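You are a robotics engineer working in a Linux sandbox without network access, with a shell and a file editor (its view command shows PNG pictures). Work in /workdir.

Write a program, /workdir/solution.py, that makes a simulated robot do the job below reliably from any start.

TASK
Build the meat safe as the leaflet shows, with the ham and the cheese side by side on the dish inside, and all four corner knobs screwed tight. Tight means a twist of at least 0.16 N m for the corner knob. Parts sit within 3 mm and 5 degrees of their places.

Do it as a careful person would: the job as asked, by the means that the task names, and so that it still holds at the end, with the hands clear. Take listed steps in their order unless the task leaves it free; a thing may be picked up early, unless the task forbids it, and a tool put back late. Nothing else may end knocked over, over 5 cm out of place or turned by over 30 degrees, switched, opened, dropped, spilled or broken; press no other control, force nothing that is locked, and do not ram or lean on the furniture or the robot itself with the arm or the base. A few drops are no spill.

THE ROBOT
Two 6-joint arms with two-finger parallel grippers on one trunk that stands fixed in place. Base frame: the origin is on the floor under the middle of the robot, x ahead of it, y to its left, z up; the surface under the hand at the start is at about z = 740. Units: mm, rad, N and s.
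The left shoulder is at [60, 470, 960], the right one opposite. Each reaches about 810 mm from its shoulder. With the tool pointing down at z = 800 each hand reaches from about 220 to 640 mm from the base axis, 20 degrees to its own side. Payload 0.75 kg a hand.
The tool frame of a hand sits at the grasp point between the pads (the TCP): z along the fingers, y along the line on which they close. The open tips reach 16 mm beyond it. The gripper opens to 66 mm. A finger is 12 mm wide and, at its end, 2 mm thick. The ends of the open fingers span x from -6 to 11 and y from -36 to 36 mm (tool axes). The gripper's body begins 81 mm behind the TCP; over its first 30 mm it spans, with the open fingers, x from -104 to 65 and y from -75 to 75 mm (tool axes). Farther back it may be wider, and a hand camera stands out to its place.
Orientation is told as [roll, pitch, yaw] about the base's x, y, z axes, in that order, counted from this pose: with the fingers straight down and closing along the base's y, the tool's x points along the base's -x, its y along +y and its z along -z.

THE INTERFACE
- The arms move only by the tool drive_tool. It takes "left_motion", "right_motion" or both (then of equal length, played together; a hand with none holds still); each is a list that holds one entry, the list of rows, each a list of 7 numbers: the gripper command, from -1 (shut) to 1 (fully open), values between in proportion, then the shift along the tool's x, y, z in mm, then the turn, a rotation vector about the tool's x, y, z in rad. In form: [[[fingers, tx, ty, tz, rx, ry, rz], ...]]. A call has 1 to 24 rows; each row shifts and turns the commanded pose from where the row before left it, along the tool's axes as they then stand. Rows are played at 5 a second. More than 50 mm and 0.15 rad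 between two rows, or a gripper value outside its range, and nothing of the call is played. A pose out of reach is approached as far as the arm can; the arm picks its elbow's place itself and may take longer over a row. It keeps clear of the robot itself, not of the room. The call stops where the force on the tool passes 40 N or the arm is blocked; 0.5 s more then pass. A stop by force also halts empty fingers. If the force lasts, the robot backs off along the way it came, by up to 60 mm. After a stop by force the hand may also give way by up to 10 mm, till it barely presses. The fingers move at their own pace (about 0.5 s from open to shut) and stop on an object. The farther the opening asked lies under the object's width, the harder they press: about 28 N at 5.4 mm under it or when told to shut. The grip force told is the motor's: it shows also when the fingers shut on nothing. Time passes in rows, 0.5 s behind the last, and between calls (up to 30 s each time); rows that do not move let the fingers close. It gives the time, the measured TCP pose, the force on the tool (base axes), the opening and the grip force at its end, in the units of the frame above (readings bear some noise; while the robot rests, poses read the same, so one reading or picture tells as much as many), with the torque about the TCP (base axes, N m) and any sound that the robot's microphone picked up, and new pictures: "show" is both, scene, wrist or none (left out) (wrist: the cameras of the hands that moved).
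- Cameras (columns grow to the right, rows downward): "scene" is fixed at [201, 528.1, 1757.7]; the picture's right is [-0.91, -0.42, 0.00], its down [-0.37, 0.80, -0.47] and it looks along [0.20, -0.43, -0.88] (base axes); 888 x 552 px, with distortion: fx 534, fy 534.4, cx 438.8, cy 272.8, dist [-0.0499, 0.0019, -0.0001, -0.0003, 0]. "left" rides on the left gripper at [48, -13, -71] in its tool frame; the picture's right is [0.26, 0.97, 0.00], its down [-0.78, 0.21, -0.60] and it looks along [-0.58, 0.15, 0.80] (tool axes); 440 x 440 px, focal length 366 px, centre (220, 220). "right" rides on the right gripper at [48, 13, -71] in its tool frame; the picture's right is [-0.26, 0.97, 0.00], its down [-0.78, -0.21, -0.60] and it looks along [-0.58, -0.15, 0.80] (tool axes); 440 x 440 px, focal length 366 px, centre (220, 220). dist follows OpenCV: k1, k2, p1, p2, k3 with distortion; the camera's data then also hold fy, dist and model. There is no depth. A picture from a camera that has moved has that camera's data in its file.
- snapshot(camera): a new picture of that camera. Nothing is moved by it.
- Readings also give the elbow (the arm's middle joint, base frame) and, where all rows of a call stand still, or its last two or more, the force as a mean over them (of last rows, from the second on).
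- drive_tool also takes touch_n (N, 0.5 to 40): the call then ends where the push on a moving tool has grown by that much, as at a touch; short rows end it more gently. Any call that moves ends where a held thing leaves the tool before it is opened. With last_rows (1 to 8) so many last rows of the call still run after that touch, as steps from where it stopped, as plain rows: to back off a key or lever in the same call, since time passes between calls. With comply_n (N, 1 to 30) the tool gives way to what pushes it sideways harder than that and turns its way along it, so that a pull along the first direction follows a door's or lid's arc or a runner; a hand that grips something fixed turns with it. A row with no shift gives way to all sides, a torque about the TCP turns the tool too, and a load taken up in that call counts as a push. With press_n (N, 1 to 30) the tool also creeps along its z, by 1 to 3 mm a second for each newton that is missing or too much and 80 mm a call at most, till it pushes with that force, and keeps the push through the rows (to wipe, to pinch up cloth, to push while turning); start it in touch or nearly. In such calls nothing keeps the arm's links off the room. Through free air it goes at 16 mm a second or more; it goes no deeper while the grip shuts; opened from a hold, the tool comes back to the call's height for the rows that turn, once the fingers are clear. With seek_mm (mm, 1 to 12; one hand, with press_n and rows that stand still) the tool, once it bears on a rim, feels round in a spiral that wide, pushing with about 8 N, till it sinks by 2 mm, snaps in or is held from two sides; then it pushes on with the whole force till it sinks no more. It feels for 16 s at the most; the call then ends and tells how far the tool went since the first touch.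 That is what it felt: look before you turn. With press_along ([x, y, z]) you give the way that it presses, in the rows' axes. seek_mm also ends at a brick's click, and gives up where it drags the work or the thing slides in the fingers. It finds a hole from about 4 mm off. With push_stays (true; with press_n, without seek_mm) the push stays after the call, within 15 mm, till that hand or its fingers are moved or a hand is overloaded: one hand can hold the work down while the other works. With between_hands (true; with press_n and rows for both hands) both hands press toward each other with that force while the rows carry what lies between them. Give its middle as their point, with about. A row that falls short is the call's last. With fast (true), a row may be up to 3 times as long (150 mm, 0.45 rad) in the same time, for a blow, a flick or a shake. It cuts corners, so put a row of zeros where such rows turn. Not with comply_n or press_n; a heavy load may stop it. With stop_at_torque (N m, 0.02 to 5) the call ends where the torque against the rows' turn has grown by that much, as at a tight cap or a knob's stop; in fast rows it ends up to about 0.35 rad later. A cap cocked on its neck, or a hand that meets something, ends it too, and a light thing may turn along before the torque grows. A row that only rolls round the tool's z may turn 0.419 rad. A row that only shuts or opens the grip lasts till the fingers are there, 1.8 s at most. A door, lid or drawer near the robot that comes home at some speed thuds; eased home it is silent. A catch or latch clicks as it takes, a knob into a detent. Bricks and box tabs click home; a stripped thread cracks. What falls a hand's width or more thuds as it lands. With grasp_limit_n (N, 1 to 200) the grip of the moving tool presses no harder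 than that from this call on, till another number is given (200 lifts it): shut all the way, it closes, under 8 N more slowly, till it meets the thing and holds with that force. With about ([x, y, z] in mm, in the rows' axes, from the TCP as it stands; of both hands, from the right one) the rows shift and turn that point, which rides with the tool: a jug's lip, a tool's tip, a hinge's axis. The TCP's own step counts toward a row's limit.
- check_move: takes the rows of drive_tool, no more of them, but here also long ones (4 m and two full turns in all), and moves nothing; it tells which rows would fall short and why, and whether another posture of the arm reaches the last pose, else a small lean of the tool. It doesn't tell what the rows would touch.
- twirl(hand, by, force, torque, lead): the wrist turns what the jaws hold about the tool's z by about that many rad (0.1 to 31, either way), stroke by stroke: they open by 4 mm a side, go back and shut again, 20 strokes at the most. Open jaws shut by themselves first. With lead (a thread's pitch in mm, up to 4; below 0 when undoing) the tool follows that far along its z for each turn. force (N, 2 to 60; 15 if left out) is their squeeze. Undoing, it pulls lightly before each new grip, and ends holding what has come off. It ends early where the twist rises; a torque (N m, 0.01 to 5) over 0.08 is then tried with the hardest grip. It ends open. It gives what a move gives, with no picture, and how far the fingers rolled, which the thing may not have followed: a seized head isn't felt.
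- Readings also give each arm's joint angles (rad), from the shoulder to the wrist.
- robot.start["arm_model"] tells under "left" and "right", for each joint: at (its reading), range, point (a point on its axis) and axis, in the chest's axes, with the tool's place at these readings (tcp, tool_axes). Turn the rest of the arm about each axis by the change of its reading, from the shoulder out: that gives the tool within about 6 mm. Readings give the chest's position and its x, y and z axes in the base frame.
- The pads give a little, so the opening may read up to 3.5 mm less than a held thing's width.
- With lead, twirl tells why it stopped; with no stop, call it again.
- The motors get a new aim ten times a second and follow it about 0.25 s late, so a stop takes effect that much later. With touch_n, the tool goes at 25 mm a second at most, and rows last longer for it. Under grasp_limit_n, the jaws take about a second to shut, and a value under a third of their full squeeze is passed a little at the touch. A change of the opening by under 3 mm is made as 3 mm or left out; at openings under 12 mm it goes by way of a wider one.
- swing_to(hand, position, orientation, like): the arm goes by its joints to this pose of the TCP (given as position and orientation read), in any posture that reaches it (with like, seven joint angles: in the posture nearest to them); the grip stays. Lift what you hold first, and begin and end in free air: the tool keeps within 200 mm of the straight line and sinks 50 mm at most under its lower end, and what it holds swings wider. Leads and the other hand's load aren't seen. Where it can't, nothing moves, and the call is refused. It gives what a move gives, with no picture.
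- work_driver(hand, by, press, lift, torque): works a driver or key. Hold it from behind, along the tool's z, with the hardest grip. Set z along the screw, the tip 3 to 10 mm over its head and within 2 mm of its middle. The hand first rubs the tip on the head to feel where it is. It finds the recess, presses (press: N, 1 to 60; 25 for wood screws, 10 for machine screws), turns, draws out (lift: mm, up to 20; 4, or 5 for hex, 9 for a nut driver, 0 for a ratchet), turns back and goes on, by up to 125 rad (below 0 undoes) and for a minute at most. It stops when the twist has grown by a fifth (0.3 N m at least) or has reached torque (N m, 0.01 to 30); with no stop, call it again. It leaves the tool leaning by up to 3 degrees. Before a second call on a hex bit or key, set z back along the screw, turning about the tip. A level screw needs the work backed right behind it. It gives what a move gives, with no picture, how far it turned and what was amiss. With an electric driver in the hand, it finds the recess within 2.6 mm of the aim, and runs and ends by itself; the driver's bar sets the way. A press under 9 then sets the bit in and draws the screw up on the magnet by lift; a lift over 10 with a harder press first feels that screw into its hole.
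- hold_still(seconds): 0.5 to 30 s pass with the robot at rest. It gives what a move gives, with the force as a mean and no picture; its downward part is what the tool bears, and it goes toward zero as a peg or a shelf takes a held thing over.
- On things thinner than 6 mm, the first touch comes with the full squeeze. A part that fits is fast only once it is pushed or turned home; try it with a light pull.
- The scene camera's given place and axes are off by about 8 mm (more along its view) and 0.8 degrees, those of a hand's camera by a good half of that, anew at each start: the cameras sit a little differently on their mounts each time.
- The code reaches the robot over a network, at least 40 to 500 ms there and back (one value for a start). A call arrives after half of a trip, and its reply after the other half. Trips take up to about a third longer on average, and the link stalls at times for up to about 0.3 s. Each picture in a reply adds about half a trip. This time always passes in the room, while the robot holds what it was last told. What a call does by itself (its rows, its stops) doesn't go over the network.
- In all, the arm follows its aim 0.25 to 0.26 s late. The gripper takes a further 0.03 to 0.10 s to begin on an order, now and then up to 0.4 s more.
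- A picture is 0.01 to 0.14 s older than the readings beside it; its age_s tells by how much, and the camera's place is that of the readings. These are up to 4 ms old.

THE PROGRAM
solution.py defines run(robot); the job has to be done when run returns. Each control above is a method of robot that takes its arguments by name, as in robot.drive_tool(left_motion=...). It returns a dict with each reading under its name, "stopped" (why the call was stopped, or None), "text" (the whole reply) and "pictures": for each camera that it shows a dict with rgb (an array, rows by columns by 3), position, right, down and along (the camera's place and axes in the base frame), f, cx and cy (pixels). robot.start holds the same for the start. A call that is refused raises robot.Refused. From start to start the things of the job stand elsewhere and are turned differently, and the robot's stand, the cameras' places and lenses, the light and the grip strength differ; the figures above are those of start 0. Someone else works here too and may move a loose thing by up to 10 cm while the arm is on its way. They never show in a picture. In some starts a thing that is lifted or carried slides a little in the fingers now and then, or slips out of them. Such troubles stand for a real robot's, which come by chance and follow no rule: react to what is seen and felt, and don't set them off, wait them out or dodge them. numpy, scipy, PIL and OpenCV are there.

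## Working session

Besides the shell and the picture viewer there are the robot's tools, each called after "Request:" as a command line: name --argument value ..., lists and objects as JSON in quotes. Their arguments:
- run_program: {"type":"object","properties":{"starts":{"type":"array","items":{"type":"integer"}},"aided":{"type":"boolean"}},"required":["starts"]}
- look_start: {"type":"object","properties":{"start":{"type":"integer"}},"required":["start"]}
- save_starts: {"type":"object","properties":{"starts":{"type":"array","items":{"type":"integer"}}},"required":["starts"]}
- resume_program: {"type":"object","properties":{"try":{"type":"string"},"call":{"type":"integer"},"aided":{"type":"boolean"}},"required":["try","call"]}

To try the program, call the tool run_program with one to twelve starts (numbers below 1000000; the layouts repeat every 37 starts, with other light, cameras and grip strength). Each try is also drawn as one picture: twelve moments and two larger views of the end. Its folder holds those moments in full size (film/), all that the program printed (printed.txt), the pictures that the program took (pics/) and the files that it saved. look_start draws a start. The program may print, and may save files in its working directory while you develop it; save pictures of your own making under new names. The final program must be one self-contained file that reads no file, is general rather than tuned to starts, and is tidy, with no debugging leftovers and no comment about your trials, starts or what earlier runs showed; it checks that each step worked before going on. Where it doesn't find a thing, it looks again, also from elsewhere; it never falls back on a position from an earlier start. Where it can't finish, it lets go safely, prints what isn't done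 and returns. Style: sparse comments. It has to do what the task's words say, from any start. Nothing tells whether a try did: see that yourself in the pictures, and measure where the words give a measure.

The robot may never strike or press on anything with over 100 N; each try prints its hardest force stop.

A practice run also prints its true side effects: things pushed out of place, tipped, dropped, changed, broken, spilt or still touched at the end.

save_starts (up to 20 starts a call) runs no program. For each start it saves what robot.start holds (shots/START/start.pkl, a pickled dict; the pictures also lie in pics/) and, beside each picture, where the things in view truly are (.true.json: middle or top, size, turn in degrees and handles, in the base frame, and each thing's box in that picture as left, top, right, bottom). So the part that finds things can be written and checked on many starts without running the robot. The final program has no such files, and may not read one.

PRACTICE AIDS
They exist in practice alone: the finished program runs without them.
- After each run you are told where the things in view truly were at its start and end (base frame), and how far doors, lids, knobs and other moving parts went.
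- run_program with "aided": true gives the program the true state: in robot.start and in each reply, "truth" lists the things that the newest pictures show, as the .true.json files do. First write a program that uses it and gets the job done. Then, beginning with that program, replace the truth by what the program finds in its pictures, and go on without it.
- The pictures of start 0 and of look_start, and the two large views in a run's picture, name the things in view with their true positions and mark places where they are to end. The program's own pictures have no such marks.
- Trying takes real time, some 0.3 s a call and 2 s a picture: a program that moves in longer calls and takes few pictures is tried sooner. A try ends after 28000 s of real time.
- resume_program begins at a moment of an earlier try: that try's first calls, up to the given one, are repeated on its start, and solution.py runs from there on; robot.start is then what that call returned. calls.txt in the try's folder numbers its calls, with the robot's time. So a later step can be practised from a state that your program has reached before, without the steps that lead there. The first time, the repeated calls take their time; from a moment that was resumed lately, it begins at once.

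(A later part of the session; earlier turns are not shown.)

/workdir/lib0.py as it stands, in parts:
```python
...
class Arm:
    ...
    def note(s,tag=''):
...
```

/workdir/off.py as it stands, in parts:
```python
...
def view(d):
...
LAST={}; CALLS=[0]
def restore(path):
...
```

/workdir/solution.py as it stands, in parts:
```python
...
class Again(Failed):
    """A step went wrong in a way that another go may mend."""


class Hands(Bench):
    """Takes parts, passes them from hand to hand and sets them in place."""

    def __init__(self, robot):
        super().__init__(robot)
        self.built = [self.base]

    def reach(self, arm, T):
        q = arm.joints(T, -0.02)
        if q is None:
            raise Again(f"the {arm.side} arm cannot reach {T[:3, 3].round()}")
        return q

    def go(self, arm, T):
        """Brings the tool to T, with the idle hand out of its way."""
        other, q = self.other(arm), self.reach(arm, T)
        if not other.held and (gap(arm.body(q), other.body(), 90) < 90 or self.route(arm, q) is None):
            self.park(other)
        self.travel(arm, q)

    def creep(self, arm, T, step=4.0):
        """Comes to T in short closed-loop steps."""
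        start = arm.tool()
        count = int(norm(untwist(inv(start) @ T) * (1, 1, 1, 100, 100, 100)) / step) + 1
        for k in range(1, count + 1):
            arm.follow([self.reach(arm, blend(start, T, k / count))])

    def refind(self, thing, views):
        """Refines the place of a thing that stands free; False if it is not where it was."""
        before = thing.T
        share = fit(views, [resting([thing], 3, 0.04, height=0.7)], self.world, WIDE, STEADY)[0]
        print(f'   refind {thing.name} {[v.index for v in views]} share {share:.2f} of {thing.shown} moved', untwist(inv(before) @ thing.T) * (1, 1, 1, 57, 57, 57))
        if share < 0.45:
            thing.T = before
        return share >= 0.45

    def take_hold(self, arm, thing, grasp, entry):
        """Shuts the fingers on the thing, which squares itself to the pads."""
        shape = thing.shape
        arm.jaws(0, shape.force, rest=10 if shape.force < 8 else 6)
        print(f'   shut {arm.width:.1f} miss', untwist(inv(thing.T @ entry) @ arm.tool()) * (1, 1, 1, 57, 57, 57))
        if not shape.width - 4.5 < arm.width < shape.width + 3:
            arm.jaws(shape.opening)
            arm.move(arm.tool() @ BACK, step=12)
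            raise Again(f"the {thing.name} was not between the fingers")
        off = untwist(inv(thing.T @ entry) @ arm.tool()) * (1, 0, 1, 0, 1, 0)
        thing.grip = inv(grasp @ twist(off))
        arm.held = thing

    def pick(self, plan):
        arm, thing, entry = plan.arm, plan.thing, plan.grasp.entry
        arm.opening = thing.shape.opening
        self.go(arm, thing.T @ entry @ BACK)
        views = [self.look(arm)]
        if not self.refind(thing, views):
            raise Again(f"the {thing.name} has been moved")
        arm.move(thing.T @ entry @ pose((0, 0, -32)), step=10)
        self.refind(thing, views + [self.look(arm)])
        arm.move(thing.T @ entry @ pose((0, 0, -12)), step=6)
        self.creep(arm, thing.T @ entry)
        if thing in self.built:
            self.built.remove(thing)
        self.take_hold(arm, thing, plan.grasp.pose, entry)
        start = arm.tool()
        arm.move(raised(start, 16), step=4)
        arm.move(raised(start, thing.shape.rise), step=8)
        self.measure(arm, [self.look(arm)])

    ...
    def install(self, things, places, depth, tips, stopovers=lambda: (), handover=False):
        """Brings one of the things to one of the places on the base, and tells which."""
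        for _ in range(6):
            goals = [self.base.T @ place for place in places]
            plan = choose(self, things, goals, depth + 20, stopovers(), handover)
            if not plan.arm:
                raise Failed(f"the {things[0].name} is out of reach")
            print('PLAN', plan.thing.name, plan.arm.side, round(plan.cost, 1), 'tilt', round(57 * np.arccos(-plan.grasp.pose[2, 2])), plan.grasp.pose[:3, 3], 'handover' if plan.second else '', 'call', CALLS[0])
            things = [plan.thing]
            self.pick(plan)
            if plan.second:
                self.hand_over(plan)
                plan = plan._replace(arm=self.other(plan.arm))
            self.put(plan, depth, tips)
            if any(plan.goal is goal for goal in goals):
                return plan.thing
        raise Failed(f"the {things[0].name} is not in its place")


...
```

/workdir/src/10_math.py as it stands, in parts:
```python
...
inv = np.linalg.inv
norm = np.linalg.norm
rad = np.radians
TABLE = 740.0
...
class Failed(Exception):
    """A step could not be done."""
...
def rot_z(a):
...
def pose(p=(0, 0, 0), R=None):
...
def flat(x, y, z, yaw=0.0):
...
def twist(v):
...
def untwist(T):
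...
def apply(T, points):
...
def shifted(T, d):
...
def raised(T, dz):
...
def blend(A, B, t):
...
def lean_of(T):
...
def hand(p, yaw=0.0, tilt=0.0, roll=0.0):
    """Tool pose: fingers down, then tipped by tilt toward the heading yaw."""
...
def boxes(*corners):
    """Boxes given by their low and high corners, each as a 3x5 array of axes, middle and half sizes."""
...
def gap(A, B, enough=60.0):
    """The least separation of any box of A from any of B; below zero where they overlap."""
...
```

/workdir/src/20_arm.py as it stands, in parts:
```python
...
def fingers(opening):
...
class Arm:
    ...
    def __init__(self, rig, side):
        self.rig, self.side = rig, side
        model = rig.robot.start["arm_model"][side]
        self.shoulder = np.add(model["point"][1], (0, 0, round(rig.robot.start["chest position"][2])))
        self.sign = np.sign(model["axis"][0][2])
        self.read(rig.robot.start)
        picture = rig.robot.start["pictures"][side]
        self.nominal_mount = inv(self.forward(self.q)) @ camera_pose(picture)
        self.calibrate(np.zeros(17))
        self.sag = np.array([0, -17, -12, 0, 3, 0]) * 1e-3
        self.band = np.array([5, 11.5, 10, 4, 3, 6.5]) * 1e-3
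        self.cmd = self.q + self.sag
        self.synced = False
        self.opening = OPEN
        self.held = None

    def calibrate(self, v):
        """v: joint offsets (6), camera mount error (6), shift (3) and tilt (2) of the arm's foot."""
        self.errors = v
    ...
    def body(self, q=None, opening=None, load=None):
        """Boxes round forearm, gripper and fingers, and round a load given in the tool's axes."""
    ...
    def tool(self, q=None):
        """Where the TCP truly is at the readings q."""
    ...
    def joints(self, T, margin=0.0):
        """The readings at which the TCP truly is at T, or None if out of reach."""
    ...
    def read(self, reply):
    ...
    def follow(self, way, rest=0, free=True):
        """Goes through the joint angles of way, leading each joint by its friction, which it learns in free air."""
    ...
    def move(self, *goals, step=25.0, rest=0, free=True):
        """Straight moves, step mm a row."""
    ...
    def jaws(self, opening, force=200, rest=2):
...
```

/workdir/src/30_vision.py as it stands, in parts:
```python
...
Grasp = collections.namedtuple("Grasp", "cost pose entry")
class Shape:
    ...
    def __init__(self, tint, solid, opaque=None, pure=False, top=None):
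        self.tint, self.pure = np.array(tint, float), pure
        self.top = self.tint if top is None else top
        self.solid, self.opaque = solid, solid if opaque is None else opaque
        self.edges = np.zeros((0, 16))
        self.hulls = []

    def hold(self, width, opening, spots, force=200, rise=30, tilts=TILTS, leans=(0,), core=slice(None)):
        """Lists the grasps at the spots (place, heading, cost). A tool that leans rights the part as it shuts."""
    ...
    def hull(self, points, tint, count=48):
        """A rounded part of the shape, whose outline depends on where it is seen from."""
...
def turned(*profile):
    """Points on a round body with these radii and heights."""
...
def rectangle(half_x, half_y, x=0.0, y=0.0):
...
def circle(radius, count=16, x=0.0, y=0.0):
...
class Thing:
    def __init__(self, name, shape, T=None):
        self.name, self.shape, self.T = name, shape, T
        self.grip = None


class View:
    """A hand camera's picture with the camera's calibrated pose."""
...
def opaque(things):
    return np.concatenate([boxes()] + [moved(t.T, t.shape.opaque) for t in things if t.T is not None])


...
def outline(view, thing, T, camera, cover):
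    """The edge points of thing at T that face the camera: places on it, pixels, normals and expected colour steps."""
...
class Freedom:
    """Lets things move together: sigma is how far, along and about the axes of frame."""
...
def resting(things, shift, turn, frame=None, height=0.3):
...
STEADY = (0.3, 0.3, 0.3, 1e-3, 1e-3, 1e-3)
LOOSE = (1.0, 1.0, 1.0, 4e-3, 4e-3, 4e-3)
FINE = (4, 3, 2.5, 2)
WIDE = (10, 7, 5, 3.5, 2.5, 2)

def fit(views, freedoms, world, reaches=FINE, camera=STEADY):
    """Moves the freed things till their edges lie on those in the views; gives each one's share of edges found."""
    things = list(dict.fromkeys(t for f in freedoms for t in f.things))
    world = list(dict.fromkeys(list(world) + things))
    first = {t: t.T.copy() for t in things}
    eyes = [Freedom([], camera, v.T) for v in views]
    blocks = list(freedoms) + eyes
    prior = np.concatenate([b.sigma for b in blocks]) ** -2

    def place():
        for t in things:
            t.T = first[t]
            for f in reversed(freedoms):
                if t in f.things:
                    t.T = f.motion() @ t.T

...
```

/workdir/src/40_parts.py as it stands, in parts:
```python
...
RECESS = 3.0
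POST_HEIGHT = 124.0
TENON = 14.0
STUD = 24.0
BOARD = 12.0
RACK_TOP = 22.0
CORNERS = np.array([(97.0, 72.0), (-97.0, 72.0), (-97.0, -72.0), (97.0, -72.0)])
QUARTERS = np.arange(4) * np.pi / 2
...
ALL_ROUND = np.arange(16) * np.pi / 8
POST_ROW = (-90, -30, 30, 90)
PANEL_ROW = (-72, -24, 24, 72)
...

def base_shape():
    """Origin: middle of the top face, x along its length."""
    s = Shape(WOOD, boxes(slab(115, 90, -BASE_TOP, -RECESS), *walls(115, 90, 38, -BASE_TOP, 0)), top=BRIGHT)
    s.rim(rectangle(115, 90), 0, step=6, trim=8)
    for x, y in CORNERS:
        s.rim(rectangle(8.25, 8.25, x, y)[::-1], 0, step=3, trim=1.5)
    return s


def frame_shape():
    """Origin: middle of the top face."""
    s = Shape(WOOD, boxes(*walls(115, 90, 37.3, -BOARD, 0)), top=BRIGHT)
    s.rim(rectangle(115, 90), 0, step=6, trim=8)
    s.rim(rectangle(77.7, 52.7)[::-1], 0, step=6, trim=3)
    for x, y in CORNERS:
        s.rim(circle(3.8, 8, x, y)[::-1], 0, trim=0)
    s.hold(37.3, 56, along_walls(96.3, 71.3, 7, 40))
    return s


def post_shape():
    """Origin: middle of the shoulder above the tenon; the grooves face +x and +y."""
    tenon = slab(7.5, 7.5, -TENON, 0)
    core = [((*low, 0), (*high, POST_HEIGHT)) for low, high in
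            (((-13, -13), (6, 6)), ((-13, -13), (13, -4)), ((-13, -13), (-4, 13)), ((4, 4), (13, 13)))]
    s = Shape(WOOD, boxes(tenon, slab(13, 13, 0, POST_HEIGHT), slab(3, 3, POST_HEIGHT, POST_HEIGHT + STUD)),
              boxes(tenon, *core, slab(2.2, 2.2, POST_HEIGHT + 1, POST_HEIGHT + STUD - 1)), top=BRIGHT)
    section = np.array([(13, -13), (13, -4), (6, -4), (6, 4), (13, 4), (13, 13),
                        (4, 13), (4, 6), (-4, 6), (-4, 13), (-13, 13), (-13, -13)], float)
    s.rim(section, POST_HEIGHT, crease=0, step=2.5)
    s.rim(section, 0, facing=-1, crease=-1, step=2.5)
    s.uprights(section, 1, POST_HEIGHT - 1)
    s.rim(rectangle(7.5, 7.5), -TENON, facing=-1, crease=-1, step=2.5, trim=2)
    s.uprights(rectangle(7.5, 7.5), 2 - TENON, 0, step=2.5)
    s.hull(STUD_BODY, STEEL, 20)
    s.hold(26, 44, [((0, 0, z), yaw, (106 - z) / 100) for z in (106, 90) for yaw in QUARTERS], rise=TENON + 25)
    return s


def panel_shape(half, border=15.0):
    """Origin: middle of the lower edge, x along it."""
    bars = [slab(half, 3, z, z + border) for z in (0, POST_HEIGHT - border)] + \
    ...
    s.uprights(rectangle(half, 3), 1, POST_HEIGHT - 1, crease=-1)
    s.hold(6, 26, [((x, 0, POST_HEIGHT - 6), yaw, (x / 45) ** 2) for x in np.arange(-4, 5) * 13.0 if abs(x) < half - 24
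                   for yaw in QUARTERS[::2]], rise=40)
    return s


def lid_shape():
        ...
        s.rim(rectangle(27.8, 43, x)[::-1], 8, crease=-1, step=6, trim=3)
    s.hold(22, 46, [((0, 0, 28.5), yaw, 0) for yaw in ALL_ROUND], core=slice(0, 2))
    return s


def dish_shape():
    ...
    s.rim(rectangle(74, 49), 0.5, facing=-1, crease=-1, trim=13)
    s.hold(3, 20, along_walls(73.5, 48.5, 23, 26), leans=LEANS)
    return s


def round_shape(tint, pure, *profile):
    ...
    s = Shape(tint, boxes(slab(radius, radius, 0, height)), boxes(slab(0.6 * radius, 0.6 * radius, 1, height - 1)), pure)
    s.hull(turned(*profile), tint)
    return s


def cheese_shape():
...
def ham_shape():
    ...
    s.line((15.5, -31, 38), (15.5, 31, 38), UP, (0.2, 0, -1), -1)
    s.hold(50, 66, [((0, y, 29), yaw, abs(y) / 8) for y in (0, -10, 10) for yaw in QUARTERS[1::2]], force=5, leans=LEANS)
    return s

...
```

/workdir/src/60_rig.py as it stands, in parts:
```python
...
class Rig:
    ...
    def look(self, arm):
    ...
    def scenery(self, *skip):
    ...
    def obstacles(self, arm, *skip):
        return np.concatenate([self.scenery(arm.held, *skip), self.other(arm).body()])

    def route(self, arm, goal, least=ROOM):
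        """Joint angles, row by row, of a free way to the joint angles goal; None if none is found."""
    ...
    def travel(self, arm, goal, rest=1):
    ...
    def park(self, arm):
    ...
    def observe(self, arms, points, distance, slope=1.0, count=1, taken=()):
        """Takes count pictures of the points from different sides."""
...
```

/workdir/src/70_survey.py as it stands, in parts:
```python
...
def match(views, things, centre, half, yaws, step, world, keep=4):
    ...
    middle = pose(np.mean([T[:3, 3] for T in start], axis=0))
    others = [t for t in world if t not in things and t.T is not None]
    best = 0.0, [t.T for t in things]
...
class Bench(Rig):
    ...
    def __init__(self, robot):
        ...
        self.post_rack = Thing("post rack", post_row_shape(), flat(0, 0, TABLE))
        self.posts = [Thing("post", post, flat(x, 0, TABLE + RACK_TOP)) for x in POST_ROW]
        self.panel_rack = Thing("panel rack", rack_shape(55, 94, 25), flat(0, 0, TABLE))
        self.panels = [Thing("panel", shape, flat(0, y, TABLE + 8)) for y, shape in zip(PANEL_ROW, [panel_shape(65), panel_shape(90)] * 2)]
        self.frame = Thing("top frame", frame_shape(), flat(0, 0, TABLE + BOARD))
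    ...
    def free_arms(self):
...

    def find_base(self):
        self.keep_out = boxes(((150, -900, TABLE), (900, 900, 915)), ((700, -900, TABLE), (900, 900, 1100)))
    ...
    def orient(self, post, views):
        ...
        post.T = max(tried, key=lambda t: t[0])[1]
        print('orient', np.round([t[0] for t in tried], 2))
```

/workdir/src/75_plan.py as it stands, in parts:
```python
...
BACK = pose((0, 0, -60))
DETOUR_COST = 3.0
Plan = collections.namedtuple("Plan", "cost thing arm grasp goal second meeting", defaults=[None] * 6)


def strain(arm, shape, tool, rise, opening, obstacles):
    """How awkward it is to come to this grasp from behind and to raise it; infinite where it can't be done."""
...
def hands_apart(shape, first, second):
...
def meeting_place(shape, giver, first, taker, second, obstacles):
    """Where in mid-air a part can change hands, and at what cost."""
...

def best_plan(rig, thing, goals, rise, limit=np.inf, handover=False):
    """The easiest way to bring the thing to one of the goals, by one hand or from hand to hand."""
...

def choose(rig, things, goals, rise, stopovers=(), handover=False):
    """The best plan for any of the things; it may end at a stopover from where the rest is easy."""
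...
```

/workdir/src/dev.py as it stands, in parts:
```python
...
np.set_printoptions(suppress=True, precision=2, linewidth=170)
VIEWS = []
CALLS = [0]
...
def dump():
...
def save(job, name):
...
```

```bash
cd /workdir
python3 - <<'E'
def sub(path, a, b, n=1):
    s=open(path).read()
    assert s.count(a)>=1, (path,a)
    open(path,'w').write(s.replace(a,b) if n==0 else s.replace(a,b,n))
sub('src/30_vision.py','''    def __init__(self, name, shape, T=None):
        self.name, self.shape, self.T = name, shape, T
        self.grip = None
''','''    """A part at the pose T. It stands on another thing, or on the table; grip is its pose in the hand that holds it."""

    def __init__(self, name, shape, T, on=None):
        self.name, self.shape, self.T, self.on = name, shape, T, on
        self.grip = None
''')
sub('src/30_vision.py','def fit(views, freedoms, world, reaches=FINE, camera=STEADY):','def fit(views, freedoms, world, reaches=FINE, camera=STEADY, riders=()):')
sub('src/30_vision.py','''            for t in things:
                points, uv, normal, want = outline(view, t, view.undo''','''            for t in (t for t in things if t not in riders):
                points, uv, normal, want = outline(view, t, view.undo''')
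sub('src/30_vision.py','for t in things if t.T is not None])','for t in things])',0)
sub('src/70_survey.py',' and t.T is not None','')
sub('src/70_survey.py','''Thing("post", post, flat(x, 0, TABLE + RACK_TOP))''','''Thing("post", post, flat(x, 0, TABLE + RACK_TOP), self.post_rack)''')
sub('src/70_survey.py','''        self.panels = [Thing("panel", shape, flat(0, y, TABLE + 8)) for y, shape in zip(PANEL_ROW, [panel_shape(65), panel_shape(90)] * 2)]''',
'''        self.panels = [Thing("panel", shape, flat(0, y, TABLE + 8), self.panel_rack)
                       for y, shape in zip(PANEL_ROW, [panel_shape(65), panel_shape(90)] * 2)]''')
sub('src/70_survey.py',"        print('orient'","        note('orient'")
sub('src/70_survey.py','''    def find_base(self):''','''    def group(self, support):
        return [support] + [t for t in self.world if t.on is support]

    def find_base(self):''')
sub('src/20_arm.py','''        self.held = None

''','''        self.held = None
        self.reserved = boxes()

''')
sub('src/60_rig.py','''        return np.concatenate([self.scenery(arm.held, *skip), self.other(arm).body()])''','''        return np.concatenate([self.scenery(arm.held, *skip), self.other(arm).body(), self.other(arm).reserved])''')
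# tips
sub('src/40_parts.py','''def base_shape():''','''def level(outline, z):
    return np.c_[outline, np.full(len(outline), z)]


def base_shape():''')
sub('src/40_parts.py','''    s.hold(37.3,''','''    s.tips = level(CORNERS, -BOARD)
    s.hold(37.3,''')
sub('src/40_parts.py','''    s.hold(26, 44,''','''    s.tips = level(rectangle(8.5, 8.5), -TENON)
    s.hold(26, 44,''')
sub('src/40_parts.py','''    s.hold(6, 26,''','''    s.tips = level(rectangle(half, 4), 0)
    s.hold(6, 26,''')
sub('src/40_parts.py','''    s.hold(22, 46,''','''    s.tips = level(rectangle(77, 52), -6)
    s.hold(22, 46,''')
sub('src/40_parts.py','''    s.hold(3, 20,''','''    s.tips = level(rectangle(70, 45), 0)
    s.hold(3, 20,''')
sub('src/40_parts.py','''    s.hull(turned(*profile), tint)
''','''    s.hull(turned(*profile), tint)
    s.tips = level(circle(0.7 * radius, 4), 0)
    s.round = True
''')
sub('src/40_parts.py','''    s.hold(50, 66,''','''    s.tips = level(rectangle(22, 34), 0)
    s.hold(50, 66,''')
sub('src/30_vision.py','''        self.hulls = []
''','''        self.hulls = []
        self.round = False
''')
s=open('src/75_plan.py').read()
s=s.replace('''Plan = collections.namedtuple("Plan", "cost thing arm grasp goal second meeting", defaults=[None] * 6)
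''','''Plan = collections.namedtuple("Plan", "cost thing arm grasp seat second meeting", defaults=[None] * 6)


class Seat:
    """A place on a support, with a fit that begins depth above it. It follows the posts that guide the part, if any."""

    def __init__(self, support, place, depth=0.0, guides=()):
        self.support, self.place, self.depth, self.guides = support, place, depth, guides

    def goal(self):
        T = self.support.T
        if self.guides:
            tops = apply(inv(T), [apply(post.T, (0, 0, POST_HEIGHT)) for post in self.guides])[:, :2]
            homes = CORNERS[norm(tops[:, None] - CORNERS, axis=2).argmin(1)]
            turn = np.angle(np.vdot((homes - homes.mean(0)) @ (1, 1j), (tops - tops.mean(0)) @ (1, 1j)))
            T = T @ flat(*tops.mean(0), 0, turn) @ flat(*-homes.mean(0), 0)
        return T @ self.place
''')
a=s.index('def best_plan')
s=s[:a]+'''def best_plan(rig, thing, seats, limit=np.inf, handover=False):
    """The easiest way to bring the thing to one of the seats, by one hand or from hand to hand."""
    shape, obstacles = thing.shape, rig.scenery(thing)
    best, picks, goals = Plan(limit), [], {seat: seat.goal() for seat in seats}
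    options = [(arm, Grasp(0.0, inv(thing.grip), None)) for arm in rig.arms if arm.held is thing] or \\
              [(arm, grasp) for grasp in shape.grasps for arm in rig.free_arms()]

    def placing(arm, grasp, seat):
        return strain(arm, shape, goals[seat] @ grasp.pose, seat.depth + HOVER, shape.width + 8, obstacles)

    for arm, grasp in options:
        cost = grasp.cost
        if cost < best.cost and arm.held is not thing:
            cost += strain(arm, shape, thing.T @ grasp.entry, shape.rise, shape.opening, obstacles)
        if cost < best.cost:
            picks.append((cost, arm, grasp))
            plans = [Plan(cost + placing(arm, grasp, seat), thing, arm, grasp, seat) for seat in seats]
            best = min([best] + plans, key=lambda p: p.cost)
    if not handover or not picks:
        return best
    spare = best.cost - DETOUR_COST - min(p[0] for p in picks)
    places = [(grasp.cost + placing(arm, grasp, seat), arm, grasp, seat) for grasp in shape.grasps if grasp.cost < spare
              for arm in rig.free_arms() if any(p[1] is not arm for p in picks) for seat in seats]
    pairs = [Plan(a + b + DETOUR_COST, thing, giver, first, seat, second) for a, giver, first in picks
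             for b, taker, second, seat in places if taker is not giver and a + b + DETOUR_COST < best.cost]
    pairs = (p for p in sorted(pairs, key=lambda p: p.cost) if p.cost < best.cost and hands_apart(shape, p.grasp.pose, p.second.pose))
    for pair in itertools.islice(pairs, 25):
        cost, T = meeting_place(shape, pair.arm, pair.grasp.pose, rig.other(pair.arm), pair.second.pose, obstacles)
        best = min(best, pair._replace(cost=pair.cost + cost / 2, meeting=T), key=lambda p: p.cost)
    return best


def choose(rig, things, seats, stopovers=(), handover=False):
    """The best plan for any of the things; it may end at a stopover from where the rest is easy."""
    best = Plan(np.inf)
    for thing in things:
        best = min(best, best_plan(rig, thing, seats, best.cost, handover), key=lambda p: p.cost)
    for stop, thing in itertools.product(stopovers, things):
        if best.cost > DETOUR_COST:
            first = best_plan(rig, thing, [stop], best.cost - DETOUR_COST)
            if first.arm:
                ghost = Thing(thing.name, thing.shape, stop.goal())
                rig.world[rig.world.index(thing)] = ghost
                holders = [(arm, arm.held) for arm in rig.arms]
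                first.arm.held = None
                rest = best_plan(rig, ghost, seats, best.cost - DETOUR_COST - first.cost)
                rig.world[rig.world.index(ghost)] = thing
                for arm, held in holders:
                    arm.held = held
                if rest.arm:
                    best = first._replace(cost=first.cost + rest.cost + DETOUR_COST)
    return best
'''
s=s.replace('DETOUR_COST = 3.0\n','DETOUR_COST = 3.0\nHOVER = 18.0\n')
open('src/75_plan.py','w').write(s)
E
cat > src/80_handle.py <<'E'


# ---------------------------------------------------------------- taking and putting

class Again(Failed):
    """A step went wrong in a way that another go may mend."""


def misfit(thing, goal):
    """How far the thing's foot is from its place: across, upward (mm) and by its turn (rad)."""
    off = untwist(inv(goal) @ thing.T)
    turn = lean_of(inv(goal) @ thing.T) if thing.shape.round else norm(off[3:])
    return norm(off[:2]), (apply(thing.T, thing.shape.tips) - apply(goal, thing.shape.tips))[:, 2].max(), turn


class Hands(Bench):
    """Takes parts, passes them from hand to hand and sets them in place."""

    def reach(self, arm, T):
        q = arm.joints(T, -0.02)
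        if q is None:
            raise Again(f"the {arm.side} arm cannot reach {T[:3, 3].round()}")
        return q

    def go(self, arm, T):
        """Brings the tool to T, with the idle hand out of its way."""
        other, q = self.other(arm), self.reach(arm, T)
        if not other.held and (gap(arm.body(q), other.body(), 110) < 110 or self.route(arm, q) is None):
            self.park(other)
        self.travel(arm, q)

    def creep(self, arm, T, step=4.0, free=True):
        """Comes to T in short closed-loop steps."""
        start = arm.tool()
        count = int(norm(untwist(inv(start) @ T) * (1, 1, 1, 100, 100, 100)) / step) + 1
        for k in range(1, count + 1):
            arm.follow([self.reach(arm, blend(start, T, k / count))], free=free)

    def refind(self, thing, views):
        """Refines the place of a thing that stands free; False if it is not where it was."""
        before = thing.T
        share = fit(views, [resting([thing], 3, 0.04, height=0.7)], self.world, WIDE, STEADY)[0]
        note(f'   refind {thing.name} {[v.index for v in views]} share {share:.2f} of {thing.shown} moved', deg(inv(before) @ thing.T))
        if share < 0.45:
            thing.T = before
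        return share >= 0.45

    def study(self, views, thing, sigma, frame, starts, seat=None):
        """Fits the thing from several starts, together with its seat's support; gives the share of its edges found."""
        group = [t for t in self.group(seat.support) if t is not thing] if seat else []
        riders = [t for t in group[1:] if t not in self.posts + [self.frame]]
        first, best = {t: t.T for t in [thing] + group}, (-1.0, None)
        for start in starts:
            for t in first:
                t.T = first[t]
            thing.T = frame @ twist(start) @ inv(frame) @ thing.T
            freedoms = [Freedom([thing], sigma, frame)]
            if seat:
                freedoms += [resting(group, 1.5, 0.01, height=0.1)]
                freedoms += [Freedom([post], (0.4, 0.4, 0.1, 0.003, 0.003, 0.015)) for post in seat.guides]
            share = fit(views, freedoms, self.world, WIDE, FAIR if seat else STEADY, riders)[0]
            if share > best[0] + 0.02:
                best = share, {t: t.T for t in first}
            if share > 0.82:
                break
        for t, T in (best[1] if best[0] > 0.4 else first).items():
            t.T = T
        note(f'   study {thing.name} {[v.index for v in views]} share {best[0]:.2f} of {thing.shown} moved', deg(inv(frame) @ thing.T @ inv(first[thing]) @ frame), *[f'{t.name} {t.found}/{t.shown} {deg(inv(first[t]) @ t.T)[[0, 1, 5]]}' for t in group[:1] + list(seat.guides if seat else [])])
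        return best[0]

    def measure(self, arm, views, seat=None):
        """Finds how the held thing lies in the fingers."""
        slides = [(x, 0, z, 0, turn, 0) for x, z, turn in ((0, 0, 0), (0, 4, 0), (0, 0, 0.05), (0, 0, -0.05), (4, 0, 0), (-4, 0, 0),
                                                          (0, 8, 0), (0, -4, 0), (0, 0, 0.12), (0, 0, -0.12))]
        share = self.study(views, arm.held, (4, 1.2, 4, 0.025, 0.06, 0.025), arm.tool(), slides, seat)
        arm.held.grip = inv(arm.tool()) @ arm.held.T
        return share

    def take_hold(self, arm, thing, grasp, entry):
        """Shuts the fingers on the thing, which squares itself to the pads."""
        shape = thing.shape
        arm.jaws(0, shape.force, rest=10 if shape.force < 8 else 6)
        note(f'   shut {arm.width:.1f} miss', deg(inv(thing.T @ entry) @ arm.tool()))
        if not max(shape.width - 4.5, 1.2) < arm.width < shape.width + 3:
            arm.jaws(shape.opening)
            arm.move(arm.tool() @ BACK, step=12)
            raise Again(f"the {thing.name} was not between the fingers")
        off = untwist(inv(thing.T @ entry) @ arm.tool()) * (1, 0, 1, 0, 1, 0)
        thing.grip, thing.on = inv(grasp @ twist(off)), None
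        arm.held = thing

    def pick(self, plan):
        arm, thing, entry = plan.arm, plan.thing, plan.grasp.entry
        arm.opening = thing.shape.opening
        self.go(arm, thing.T @ entry @ BACK)
        views = [self.look(arm)]
        if not self.refind(thing, views):
            raise Again(f"the {thing.name} has been moved")
        arm.move(thing.T @ entry @ pose((0, 0, -32)), step=10)
        self.refind(thing, views + [self.look(arm)])
        arm.move(thing.T @ entry @ pose((0, 0, -12)), step=6)
        self.creep(arm, thing.T @ entry)
        self.take_hold(arm, thing, plan.grasp.pose, entry)
        start = arm.tool()
        arm.move(raised(start, 16), step=4, free=False)
        arm.move(raised(start, thing.shape.rise), step=8)
        self.measure(arm, [self.look(arm)])

    def hand_over(self, plan):
        giver, taker, thing, second = plan.arm, self.other(plan.arm), plan.thing, plan.second.pose
        self.go(giver, plan.meeting @ inv(thing.grip))
        taker.opening = thing.shape.opening
        self.travel(taker, self.reach(taker, thing.T @ second @ BACK))
        views = [self.look(taker), self.look(giver)]
        self.measure(giver, views)
        taker.move(thing.T @ second @ pose((0, 0, -30)), step=10)
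        self.measure(giver, views + [self.look(taker)])
        taker.move(thing.T @ second @ pose((0, 0, -12)), step=6)
        self.creep(taker, thing.T @ second)
        self.take_hold(taker, thing, second, second)
        giver.held = None
        giver.jaws(thing.shape.opening, rest=4)
        giver.move(giver.tool() @ BACK, step=8, free=False)
        self.measure(taker, [self.look(taker), self.look(giver)])

    def lower(self, arm, goal, height, free=False):
        """One step to height above goal; gives how far above that the held thing stays, and its worst miss across."""
        thing = arm.held
        arm.follow([self.reach(arm, raised(goal, height) @ inv(thing.grip))], free=free)
        miss = apply(thing.T, thing.shape.tips) - apply(goal, thing.shape.tips)
        note(f'{height:.0f}:{miss[:, 2].mean() - height:+.1f}({norm(miss[:, :2], axis=1).max():.1f})', end=' ')
        return miss[:, 2].mean() - height, norm(miss[:, :2], axis=1).max()

    def insert(self, arm, goal, depth):
        """Lowers the held thing into its fit; False where it comes to a stop short of its place."""
        for height in (10, 7):
            self.lower(arm, goal, depth + height, free=True)
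        for height in (4.5, 3.5, 3, 2.5):
            if self.lower(arm, goal, depth + height)[1] < 1.0 and height < 4:
                break
        height = depth + 3
        while height > -3:
            height = max(-3, height - (3 if height > depth - 6 else np.clip(height / 4, 3, 12)))
            short = self.lower(arm, goal, height)[0]
            if short > (4 if height > depth - 7 else 7):
                break
        note(arm.force)
        return height + short < 2.2

    def let_go(self, arm):
        thing, arm.held = arm.held, None
        arm.jaws(thing.shape.width + 10, rest=4)
        start = arm.tool()
        arm.move(start @ pose((0, 0, -20)), step=5, free=False)
        arm.move(start @ BACK, step=14)

    def sits(self, thing, seat, views):
        """Whether the views show the thing in its seat."""
        share = self.study(views, thing, (2, 2, 2, 0.025, 0.025, 0.03), thing.T, [np.zeros(6)], seat)
        across, up, turn = misfit(thing, seat.goal())
        note(f'   sits? across {across:.1f} up {up:.1f} turn {57 * turn:.1f}')
        return share > 0.4 and across < 2.6 and up < 2.2 and turn < rad(4)

    def put(self, arm, seat):
        """Sets the held thing into the seat while the other hand watches, and lets go once it is seen to sit."""
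        thing, other, tips = arm.held, self.other(arm), arm.held.shape.tips
        hover = lambda: raised(seat.goal(), seat.depth + HOVER) @ inv(thing.grip)
        self.go(arm, hover())
        last = seat.goal() @ inv(thing.grip)
        arm.reserved = np.concatenate([arm.body(self.reach(arm, T), thing.shape.opening) for T in (last, last @ BACK)])
        watched = []
        for attempt in range(12):
            if attempt % 4 == 0:
                points = np.vstack([apply(thing.T, tips), apply(raised(seat.goal(), seat.depth + 1), tips)])
                watched = self.observe([other], points, 170 + 0.6 * np.ptp(points, axis=0).max(), 0.6, 2, watched[-1:])
                self.measure(arm, watched + [self.look(arm)], seat)
            elif attempt % 2 == 0:
                self.measure(arm, [self.look(other), self.look(arm)], seat)
            search = rot_z(2.4 * attempt)[:, 0] * (attempt % 2) * min(0.25 * (attempt - 1), 1.6)
            note('   try', attempt, end=' ')
            if self.insert(arm, shifted(seat.goal(), search), seat.depth):
                down = self.sits(thing, seat, [self.look(other), self.look(arm)])
                thing.grip = inv(arm.tool()) @ thing.T
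                if down:
                    break
            arm.move(raised(arm.tool(), seat.depth + 12 - misfit(thing, seat.goal())[1]), step=5, free=False)
        else:
            raise Again(f"the {thing.name} does not go in")
        self.let_go(arm)
        arm.reserved, thing.on = boxes(), seat.support
        return self.sits(thing, seat, [self.look(arm), self.look(other)])

    def install(self, things, seats, stopovers=lambda: (), handover=False):
        """Brings one of the things to one of the seats, and tells which."""
        for _ in range(6):
            plan = choose(self, things, seats, stopovers(), handover)
            if not plan.arm:
                raise Failed(f"the {things[0].name} is out of reach")
            note('PLAN', plan.thing.name, plan.arm.side, round(plan.cost, 1), 'tilt', round(57 * np.arccos(-plan.grasp.pose[2, 2])), plan.grasp.pose[:3, 3], 'handover' if plan.second else '', 'stopover' * (plan.seat not in seats), 'call', CALLS[0])
            things, arm = [plan.thing], plan.arm
            if not arm.held:
                self.pick(plan)
            if plan.second:
                self.hand_over(plan)
                arm = self.other(arm)
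            if self.put(arm, plan.seat) and plan.seat in seats:
                return plan.thing
        raise Failed(f"the {things[0].name} is not in its place")
E
cat > src/85_job.py <<'E'


# ---------------------------------------------------------------- the job

class Job(Hands):
    """The leaflet's steps. Places are given in the base's axes: x to the robot's left, y toward the robot."""

    def __init__(self, robot):
        super().__init__(robot)
        self.corners, self.sides = {}, {}

    def set_dish(self):
        self.install([self.dish], [Seat(self.base, flat(0, 0, -RECESS, a), RECESS) for a in QUARTERS[::2]])

    def set_ham(self):
        spots = lambda *xs: [Seat(self.base, flat(x, 0, 0, a)) for x in xs for a in QUARTERS[::2]]
        self.install([self.ham], spots(35), lambda: spots(0, -35))

    def set_cheese(self):
        self.install([self.cheese], [Seat(self.base, flat(-35.5, 0, 0, a)) for a in ALL_ROUND])

    def set_post(self, corner):
        def stopovers():
            holes = [(self.base, flat(x, y, 0)) for x, y in CORNERS] + [(self.post_rack, flat(x, 0, RACK_TOP)) for x in POST_ROW]
            return [Seat(support, T @ flat(0, 0, 0, a), TENON) for support, T in holes for a in QUARTERS
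                    if min(norm((support.T @ T - post.T)[:2, 3]) for post in self.posts) > 20]

        loose = [post for post in self.posts if post not in self.corners.values()]
        seat = Seat(self.base, flat(*CORNERS[corner], 0, np.pi + QUARTERS[corner]), TENON)
        self.corners[corner] = self.install(loose, [seat], stopovers)

    def set_panel(self, side):
        middle, guides = (CORNERS[side] + CORNERS[side - 1]) / 2, [self.corners[side], self.corners[(side - 1) % 4]]
        loose = [panel for panel in self.panels[side % 2::2] if panel not in self.sides.values()]
        seats = [Seat(self.base, flat(*middle, 0, QUARTERS[side] + a), POST_HEIGHT, guides) for a in QUARTERS[1::2]]
        self.sides[side] = self.install(loose, seats, handover=True)

    def set_frame(self):
        self.install([self.frame], [Seat(self.base, flat(0, 0, POST_HEIGHT + BOARD, a), STUD, self.posts) for a in QUARTERS[::2]])
E
python3 - <<'E'
s=open('/workdir/src/30_vision.py').read()
s=s.replace("LOOSE = (1.0,","FAIR = (0.5, 0.5, 0.5, 2e-3, 2e-3, 2e-3)\nLOOSE = (1.0,")
open('/workdir/src/30_vision.py','w').write(s)
s=open('/workdir/src/dev.py').read()
s=s.replace("VIEWS = []","note = print\ndef deg(T): return untwist(T) * (1, 1, 1, 57.3, 57.3, 57.3)\nVIEWS = []")
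s+='''
def steps(robot, todo, ck=None):
    LAST['robot'] = robot
    job = restore(ck) if ck else Job(robot)
    try:
        for step in todo:
            getattr(job, step[0])(*step[1:])
            save(job, '_'.join(map(str, step)))
    except Failed as e: print('FAILED', e); traceback.print_exc(file=sys.stdout)
    finally:
        dump()
ALL = [('survey',), ('set_dish',), ('set_ham',), ('set_cheese',), ('set_post', 2), ('set_post', 3), ('set_post', 1), ('set_post', 0),
       ('set_panel', 3), ('set_panel', 2), ('set_panel', 0), ('set_panel', 1), ('set_frame',)]
'''
open('/workdir/src/dev.py','w').write(s)
s=open('/workdir/off.py').read()
s+="note=print\ndef deg(T): return untwist(T) * (1, 1, 1, 57.3, 57.3, 57.3)\n"
open('/workdir/off.py','w').write(s)
E
cat > exp6.py <<'E'

def run(robot):
    steps(robot, ALL)
E
./mk.sh exp6.py; cat t3.py
```

```text
from off import *
from lay import things
import time
def setup(s):
    j=Bench(FakeRobot(s)); T=things(s); g=lambda n:[t for t in T if n in t['name']]
    P=lambda t,z:flat(t['centre'][0],t['centre'][1],z,rad(t['yaw']))
    j.base.T=P(g('safe base')[0],768.6)
    if j.base.T[1,0]<0: j.base.T=j.base.T@flat(0,0,0,np.pi)
    j.world=[j.base]
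    for th,n,z in ((j.dish,'dish',740),(j.ham,'ham',740),(j.cheese,'cheese',740),(j.frame,'frame',752),(j.lid,'lid',746)):
        if not g(n): print('missing',n); continue
        th.T=P(g(n)[0],z); j.world.append(th)
    posts=sorted(g('corner post'),key=lambda t:t['centre'][0])
    for th,t in zip(j.posts,posts): th.T=P(t,762); j.world.append(th)
    pn=sorted(g('panel'),key=lambda t:t['centre'][1])
    for th,t in zip(j.panels,pn): th.T=P(t,748); j.world.append(th)
    if len(posts)<4 or len(pn)<4: print('missing',len(posts),len(pn))
    return j
def desc(p):
    if p.cost==np.inf: return '--NONE--'
    tl=lambda G:np.degrees(np.arccos(-G[2,2]))*(1 if G[2,0]<=0 else -1)
    return f"{p.arm.side[0]}{tl(p.grasp.pose):+03.0f}"+('L' if not np.allclose(p.grasp.pose,p.grasp.entry) else '')+(f">{tl(p.second.pose):+03.0f}" if p.meeting is not None else '')+f" {p.cost:3.1f}"
if __name__=='__main__':
  for s in eval(sys.argv[1]):
    j=setup(s); B=j.base.T; t0=time.time(); out=[]
    def do(cands,goals,rise,stops=lambda:[],**k):
        txt=''
        for _ in range(3):
            p=choose(j,cands,goals,rise,stops(),**k); txt+=desc(p); th=p.thing or cands[0]; th.T=goals[0] if p.goal is None else p.goal
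            if any(th.T is g for g in goals): break
            txt+='+'
        out.append(txt); return th
    do([j.dish],[B@flat(0,0,-3,a) for a in (0,np.pi)],30)
    do([j.ham],[B@flat(35,0,0,a) for a in (0,np.pi)],40,lambda:[B@flat(x,0,0,a) for x in (0,-35) for a in (0,np.pi)])
    do([j.cheese],[B@flat(-35.5,0,0,a) for a in ALL_ROUND],40)
    left=list(j.posts); holes=[p.T.copy() for p in j.posts]+[B@flat(x,y,0) for x,y in CORNERS]
    for k in (2,3,1,0):
        x,y=CORNERS[k]; left.remove(do(left,[B@flat(x,y,0,np.pi+k*np.pi/2)],40,lambda:[h@flat(0,0,0,a) for h in holes if min(norm(h[:2,3]-p.T[:2,3]) for p in j.posts)>20 for a in QUARTERS]))
    left=list(j.panels)
    for x,y,a,half in ((0,-72,0,90),(-97,0,np.pi/2,65),(97,0,np.pi/2,65),(0,72,0,90)):
        left.remove(do([p for p in left if p.shape.solid[0,0,4]==half],[B@flat(x,y,0,a+b) for b in (0,np.pi)],140,handover=True))
    do([j.frame],[B@flat(0,0,136,a) for a in (0,np.pi)],40)
    print(f'{s:2d}',B[:2,3],'|'.join(out),f'{time.time()-t0:.0f}s',flush=True)
```

Request:
run_program --starts '[30,25]' --aided true

```text
start 30: the program ran to its end; ended at 262 s after 102 calls; force stops 0; side effects: none; picture: runs/017_start30/film.png
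truly, at the start (base frame, mm): safe base middle [360.0, -40.0, 754.0], turned -87.0 degrees; larder dish middle [551.0, -44.0, 749.0], turned 104.0 degrees; piece of ham middle [486.0, -219.0, 759.0], turned -113.0 degrees; small cheese middle [516.0, -319.0, 758.0], turned -67.0 degrees; corner post middle [278.0, 120.0, 829.0], turned -89.0 degrees; corner post middle [338.0, 121.0, 829.0], turned -179.0 degrees; corner post middle [398.0, 122.0, 829.0], turned -89.0 degrees; corner post middle [458.0, 123.0, 829.0], turned 1.0 degrees; long mesh panel middle [368.0, 343.0, 810.0], turned 28.0 degrees; short mesh panel middle [390.0, 301.0, 810.0], turned 28.0 degrees; long mesh panel middle [413.0, 259.0, 810.0], turned 28.0 degrees; short mesh panel middle [435.0, 216.0, 810.0], turned 28.0 degrees; top frame middle [320.0, -311.0, 746.0], turned -91.0 degrees; mesh lid middle [615.0, -464.0, 759.0], turned -21.0 degrees; corner knob middle [285.0, -520.0, 750.0], turned 117.0 degrees; corner knob middle [380.0, -563.0, 750.0], turned 26.0 degrees
truly, at the end (base frame, mm): safe base middle [360.0, -40.0, 754.0], turned -87.0 degrees; larder dish middle [532.0, -97.0, 749.0], turned 99.0 degrees; piece of ham middle [486.0, -219.0, 759.0], turned -113.0 degrees; small cheese middle [516.0, -319.0, 758.0], turned -67.0 degrees; corner post middle [278.0, 120.0, 829.0], turned -89.0 degrees; corner post middle [338.0, 121.0, 829.0], turned -179.0 degrees; corner post middle [398.0, 122.0, 829.0], turned -89.0 degrees; corner post middle [458.0, 123.0, 829.0], turned 1.0 degrees; long mesh panel middle [368.0, 343.0, 810.0], turned 28.0 degrees; short mesh panel middle [390.0, 301.0, 810.0], turned 28.0 degrees; long mesh panel middle [413.0, 259.0, 810.0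], turned 28.0 degrees; short mesh panel middle [435.0, 216.0, 810.0], turned 28.0 degrees; top frame middle [320.0, -311.0, 746.0], turned -91.0 degrees; mesh lid middle [615.0, -464.0, 759.0], turned -21.0 degrees; corner knob middle [285.0, -520.0, 750.0], turned 117.0 degrees; corner knob middle [380.0, -563.0, 750.0], turned 26.0 degrees
orient [0.75 0.56 0.69 0.88]
orient [0.53 0.67 0.83 0.68]
orient [0.67 0.55 0.71 0.87]
orient [0.89 0.71 0.58 0.66]
CHECKPOINT survey call 90 clock None cpu 43
PLAN dish right 1.4 tilt 20 [ 0.  48.5 23. ]   call 90
   refind dish [37] share 1.00 of 40 moved [-0.95  1.67  0.24 -0.   -0.   -0.21]
   refind dish [37, 38] share 0.56 of 72 moved [-0.04  0.02  0.05 -0.   -0.    0.01]
   shut 0.0 miss [-0.89 -1.1   0.42 -0.01 -0.25  0.1 ]
FAILED the dish was not between the fingers
Traceback (most recent call last):
  File "solution.py", line 1559, in steps
    getattr(job, step[0])(*step[1:])
    ~~~~~~~~~~~~~~~~~~~~~^^^^^^^^^^^
  File "solution.py", line 1484, in set_dish
    self.install([self.dish], [Seat(self.base, flat(0, 0, -RECESS, a), RECESS) for a in QUARTERS[::2]])
    ~~~~~~~~~~~~^^^^^^^^^^^^^^^^^^^^^^^^^^^^^^^^^^^^^^^^^^^^^^^^^^^^^^^^^^^^^^^^^^^^^^^^^^^^^^^^^^^^^^^
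  File "solution.py", line 1465, in install
    self.pick(plan)
    ~~~~~~~~~^^^^^^
  File "solution.py", line 1366, in pick
    self.take_hold(arm, thing, plan.grasp.pose, entry)
    ~~~~~~~~~~~~~~^^^^^^^^^^^^^^^^^^^^^^^^^^^^^^^^^^^^
  File "solution.py", line 1350, in take_hold
    raise Again(f"the {thing.name} was not between the fingers")
<run_path>.Again: the dish was not between the fingers

start 25: the program ran to its end; ended at 846 s after 557 calls; force stops 0; side effects: safe post0 is still touched; picture: runs/017_start25/film.png
truly, at the start (base frame, mm): safe base middle [378.0, -47.0, 754.0], turned -88.0 degrees; larder dish middle [552.0, 8.0, 749.0], turned -91.0 degrees; piece of ham middle [574.0, -129.0, 759.0], turned -38.0 degrees; small cheese middle [650.0, -275.0, 758.0], turned -21.0 degrees; corner post middle [331.0, 140.0, 829.0], turned -95.0 degrees; corner post middle [391.0, 135.0, 829.0], turned 175.0 degrees; corner post middle [451.0, 130.0, 829.0], turned -95.0 degrees; corner post middle [510.0, 125.0, 829.0], turned -5.0 degrees; long mesh panel middle [369.0, 355.0, 810.0], turned 22.0 degrees; short mesh panel middle [387.0, 311.0, 810.0], turned 22.0 degrees; long mesh panel middle [405.0, 266.0, 810.0], turned 22.0 degrees; short mesh panel middle [424.0, 222.0, 810.0], turned 22.0 degrees; top frame middle [377.0, -331.0, 746.0], turned -89.0 degrees; mesh lid middle [638.0, -431.0, 759.0], turned 67.0 degrees; corner knob middle [366.0, -523.0, 750.0], turned -100.0 degrees; corner knob middle [442.0, -604.0, 750.0], turned -115.0 degrees
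truly, at the end (base frame, mm): safe base middle [378.0, -47.0, 754.0], turned -88.0 degrees; larder dish middle [379.0, -46.0, 774.0], turned -88.0 degrees; piece of ham middle [377.0, -10.0, 788.0], turned -89.0 degrees; small cheese middle [379.0, -83.0, 787.0], turned 57.0 degrees; corner post middle [307.0, 39.0, 861.0], turned -92.0 degrees; corner post middle [454.0, -141.0, 834.0], turned 92.0 degrees; corner post middle [446.0, 53.0, 834.0], turned -178.0 degrees; corner post middle [310.0, -147.0, 834.0], turned 2.0 degrees; long mesh panel middle [369.0, 355.0, 810.0], turned 22.0 degrees; short mesh panel middle [387.0, 311.0, 810.0], turned 22.0 degrees; long mesh panel middle [405.0, 266.0, 810.0], turned 22.0 degrees; short mesh panel middle [424.0, 222.0, 810.0], turned 22.0 degrees; top frame middle [377.0, -331.0, 746.0], turned -89.0 degrees; mesh lid middle [638.0, -431.0, 759.0], turned 67.0 degrees; corner knob middle [366.0, -523.0, 750.0], turned -100.0 degrees; corner knob middle [442.0, -604.0, 750.0], turned -115.0 degrees
tudy post [120, 121] share 0.57 of 119 moved [-3.43  1.82  4.07 -1.85 -2.49  0.11] base 98/114 [ 0.15  0.56 -0.  ]
   try 2 24:-0.1(0.8) 21:+2.1(1.8) 18:-1.7(0.3) 18:-0.7(0.9) 14:+0.5(0.7) 11:-0.2(1.1) 8:-0.6(1.1) 5:-0.7(0.9) 2:-0.9(0.7) -1:+0.5(0.5) -3:+2.5(0.7) [0.6 2.1 8.1]
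   study post [122, 123] share 0.47 of 105 moved [-4.76 -3.56 -0.93 -1.59  1.98  2.24] base 68/77 [-0.43 -0.29 -0.06]
   sits? across 6.2 up -0.8 turn 3.3
   try 3 24:-1.0(1.7) 21:-1.5(0.6) 18:+2.2(0.6) 18:+1.8(3.3) 17:-1.2(2.7) 16:-1.5(1.2) 14:+0.5(0.4) 11:+3.5(1.0) 8:+6.4(3.0) [-1.   0.7 10.2]
   study post [124] share 0.49 of 80 moved [ 0.21 -0.32 -1.11  2.43  6.39 -1.59] base 40/52 [0.33 0.26 0.02]
   try 4 24:-0.3(1.4) 21:+1.3(0.8) 18:-2.2(0.7) 18:-1.5(0.9) 14:+1.6(1.8) 11:+4.1(2.2) [0.1 1.4 7.4]
   try 5 24:+2.3(3.2) 21:-0.6(1.1) 18:-0.9(0.7) 18:-1.2(0.5) 14:+1.3(2.2) 11:+4.5(5.2) [-0.1 -0.5 10.8]
   study post [125, 126] share 0.55 of 102 moved [-0.64  0.56 -1.89 -1.28 -0.58 -0.16] base 85/96 [-0.09 -0.17 -0.  ]
   try 6 24:+0.9(1.0) 21:+1.2(2.7) 18:-1.0(1.1) 18:+0.0(0.8) 14:+3.2(2.4) 11:+6.2(4.1) [ 0.4 -1.1 13.5]
   try 7 24:+1.5(1.6) 21:-0.4(0.5) 18:+0.3(0.2) 18:-0.1(1.0) 14:+3.2(3.5) 11:+6.2(3.8) [-1.6  0.1 10.3]
   study post [127] share 0.47 of 76 moved [ 1.02 -0.7  -1.12  2.21  5.44 -0.36] base 26/26 [ 0.25  0.14 -0.01]
   try 8 24:-0.6(1.7) 21:+1.9(1.8) 18:-0.4(0.5) 18:+0.6(0.1) 14:+3.9(1.7) 11:+7.2(3.9) [-1.2  1.6 10.7]
   try 9 24:+0.3(1.3) 21:-1.0(1.2) 18:+0.6(1.4) 18:+0.6(0.7) 14:+4.0(0.7) 11:+7.2(5.0) [-2.1  1.2  9.9]
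   study post [128, 129] share 0.49 of 83 moved [-1.43  0.72  1.89 -1.79  1.01  0.43] base 65/77 [-0.38  0.06  0.1 ]
   try 10 24:-0.3(1.0) 21:+2.2(2.3) 18:-1.8(1.4) 18:-0.8(1.3) 17:-0.3(1.0) 14:+2.6(1.5) 11:+5.5(1.9) [-2.5  4.1 10.9]
   try 11 24:+0.3(1.6) 21:-0.9(0.3) 18:-1.4(0.9) 18:-0.9(0.5) 14:+2.5(2.4) 11:+5.5(2.9) [-2.3  1.3  7.8]
FAILED the post does not go in
Traceback (most recent call last):
  File "solution.py", line 1559, in steps
    getattr(job, step[0])(*step[1:])
    ~~~~~~~~~~~~~~~~~~~~~^^^^^^^^^^^
  File "solution.py", line 1501, in set_post
    self.corners[corner] = self.install(loose, [seat], stopovers)
                           ~~~~~~~~~~~~^^^^^^^^^^^^^^^^^^^^^^^^^^
  File "solution.py", line 1469, in install
    if self.put(arm, plan.seat) and plan.seat in seats:
       ~~~~~~~~^^^^^^^^^^^^^^^^
  File "solution.py", line 1451, in put
    raise Again(f"the {thing.name} does not go in")
<run_path>.Again: the post does not go in
```

```bash
cd /workdir && sed -n '/CHECKPOINT survey/,/try 3/p' runs/017_start25/printed.txt | cut -c1-200 | head -120
```

```text
CHECKPOINT survey call 90 clock None cpu 40
PLAN dish right 2.0 tilt 20 [-23.75  48.5   23.  ]   call 90
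   refind dish [37] share 0.98 of 43 moved [ 0.42  1.02  0.03  0.    0.   -0.06]
   refind dish [37, 38] share 0.99 of 80 moved [ 1.03  0.05 -0.07 -0.    0.    0.13]
   shut 3.4 miss [ 0.39 -0.65  0.52 -0.1  -0.08 -0.19]
   study dish [39] share 0.83 of 10 moved [ 0.31  0.57  0.93 -0.21 -0.2   0.31]
   study dish [40, 41, 42] share 1.00 of 177 moved [ 0.84 -0.09 -1.02 -0.2  -0.42 -0.06] base 227/238 [-0.14 -0.17 -0.01]
   try 0 13:+1.8(2.6) 10:+0.7(1.4) 8:+2.1(1.0) 6:+0.6(1.7) 6:+1.0(1.9) 6:+1.1(0.5) 3:+0.1(0.7) 0:+1.5(0.9) -3:+2.6(0.8) [ 0.1 -1.1  3.4]
   study dish [43, 44] share 0.97 of 62 moved [-2.49  0.27  0.61 -1.16 -2.02  1.2 ] base 146/147 [ 0.32 -0.17  0.  ]
   sits? across 2.7 up 4.0 turn 2.8
   try 1 13:-0.8(1.8) 10:+0.4(2.6) 8:+0.6(1.8) 6:+1.0(1.5) 6:+0.5(1.1) 6:+1.7(1.1) 3:+3.1(1.5) 0:+5.2(3.1) [-0.7 -0.1  1.9]
   study dish [45, 46] share 1.00 of 91 moved [-5.18  0.24 -0.41 -0.28  2.    1.29] base 147/148 [-0.67  0.46  0.03]
   try 2 13:-3.1(3.5) 10:-1.2(2.0) 8:+2.1(0.6) 6:+3.1(0.8) 3:+2.3(0.7) 0:+4.7(2.3) [-0.5 -0.6  1.5]
   try 3 13:+0.3(1.3) 10:+2.6(1.3) 8:+0.8(1.5) 6:+0.6(1.2) 6:+1.7(1.2) 6:+1.4(0.9) 3:+2.5(1.6) 0:+4.2(3.2) [-1.6 -2.3  0.8]
```

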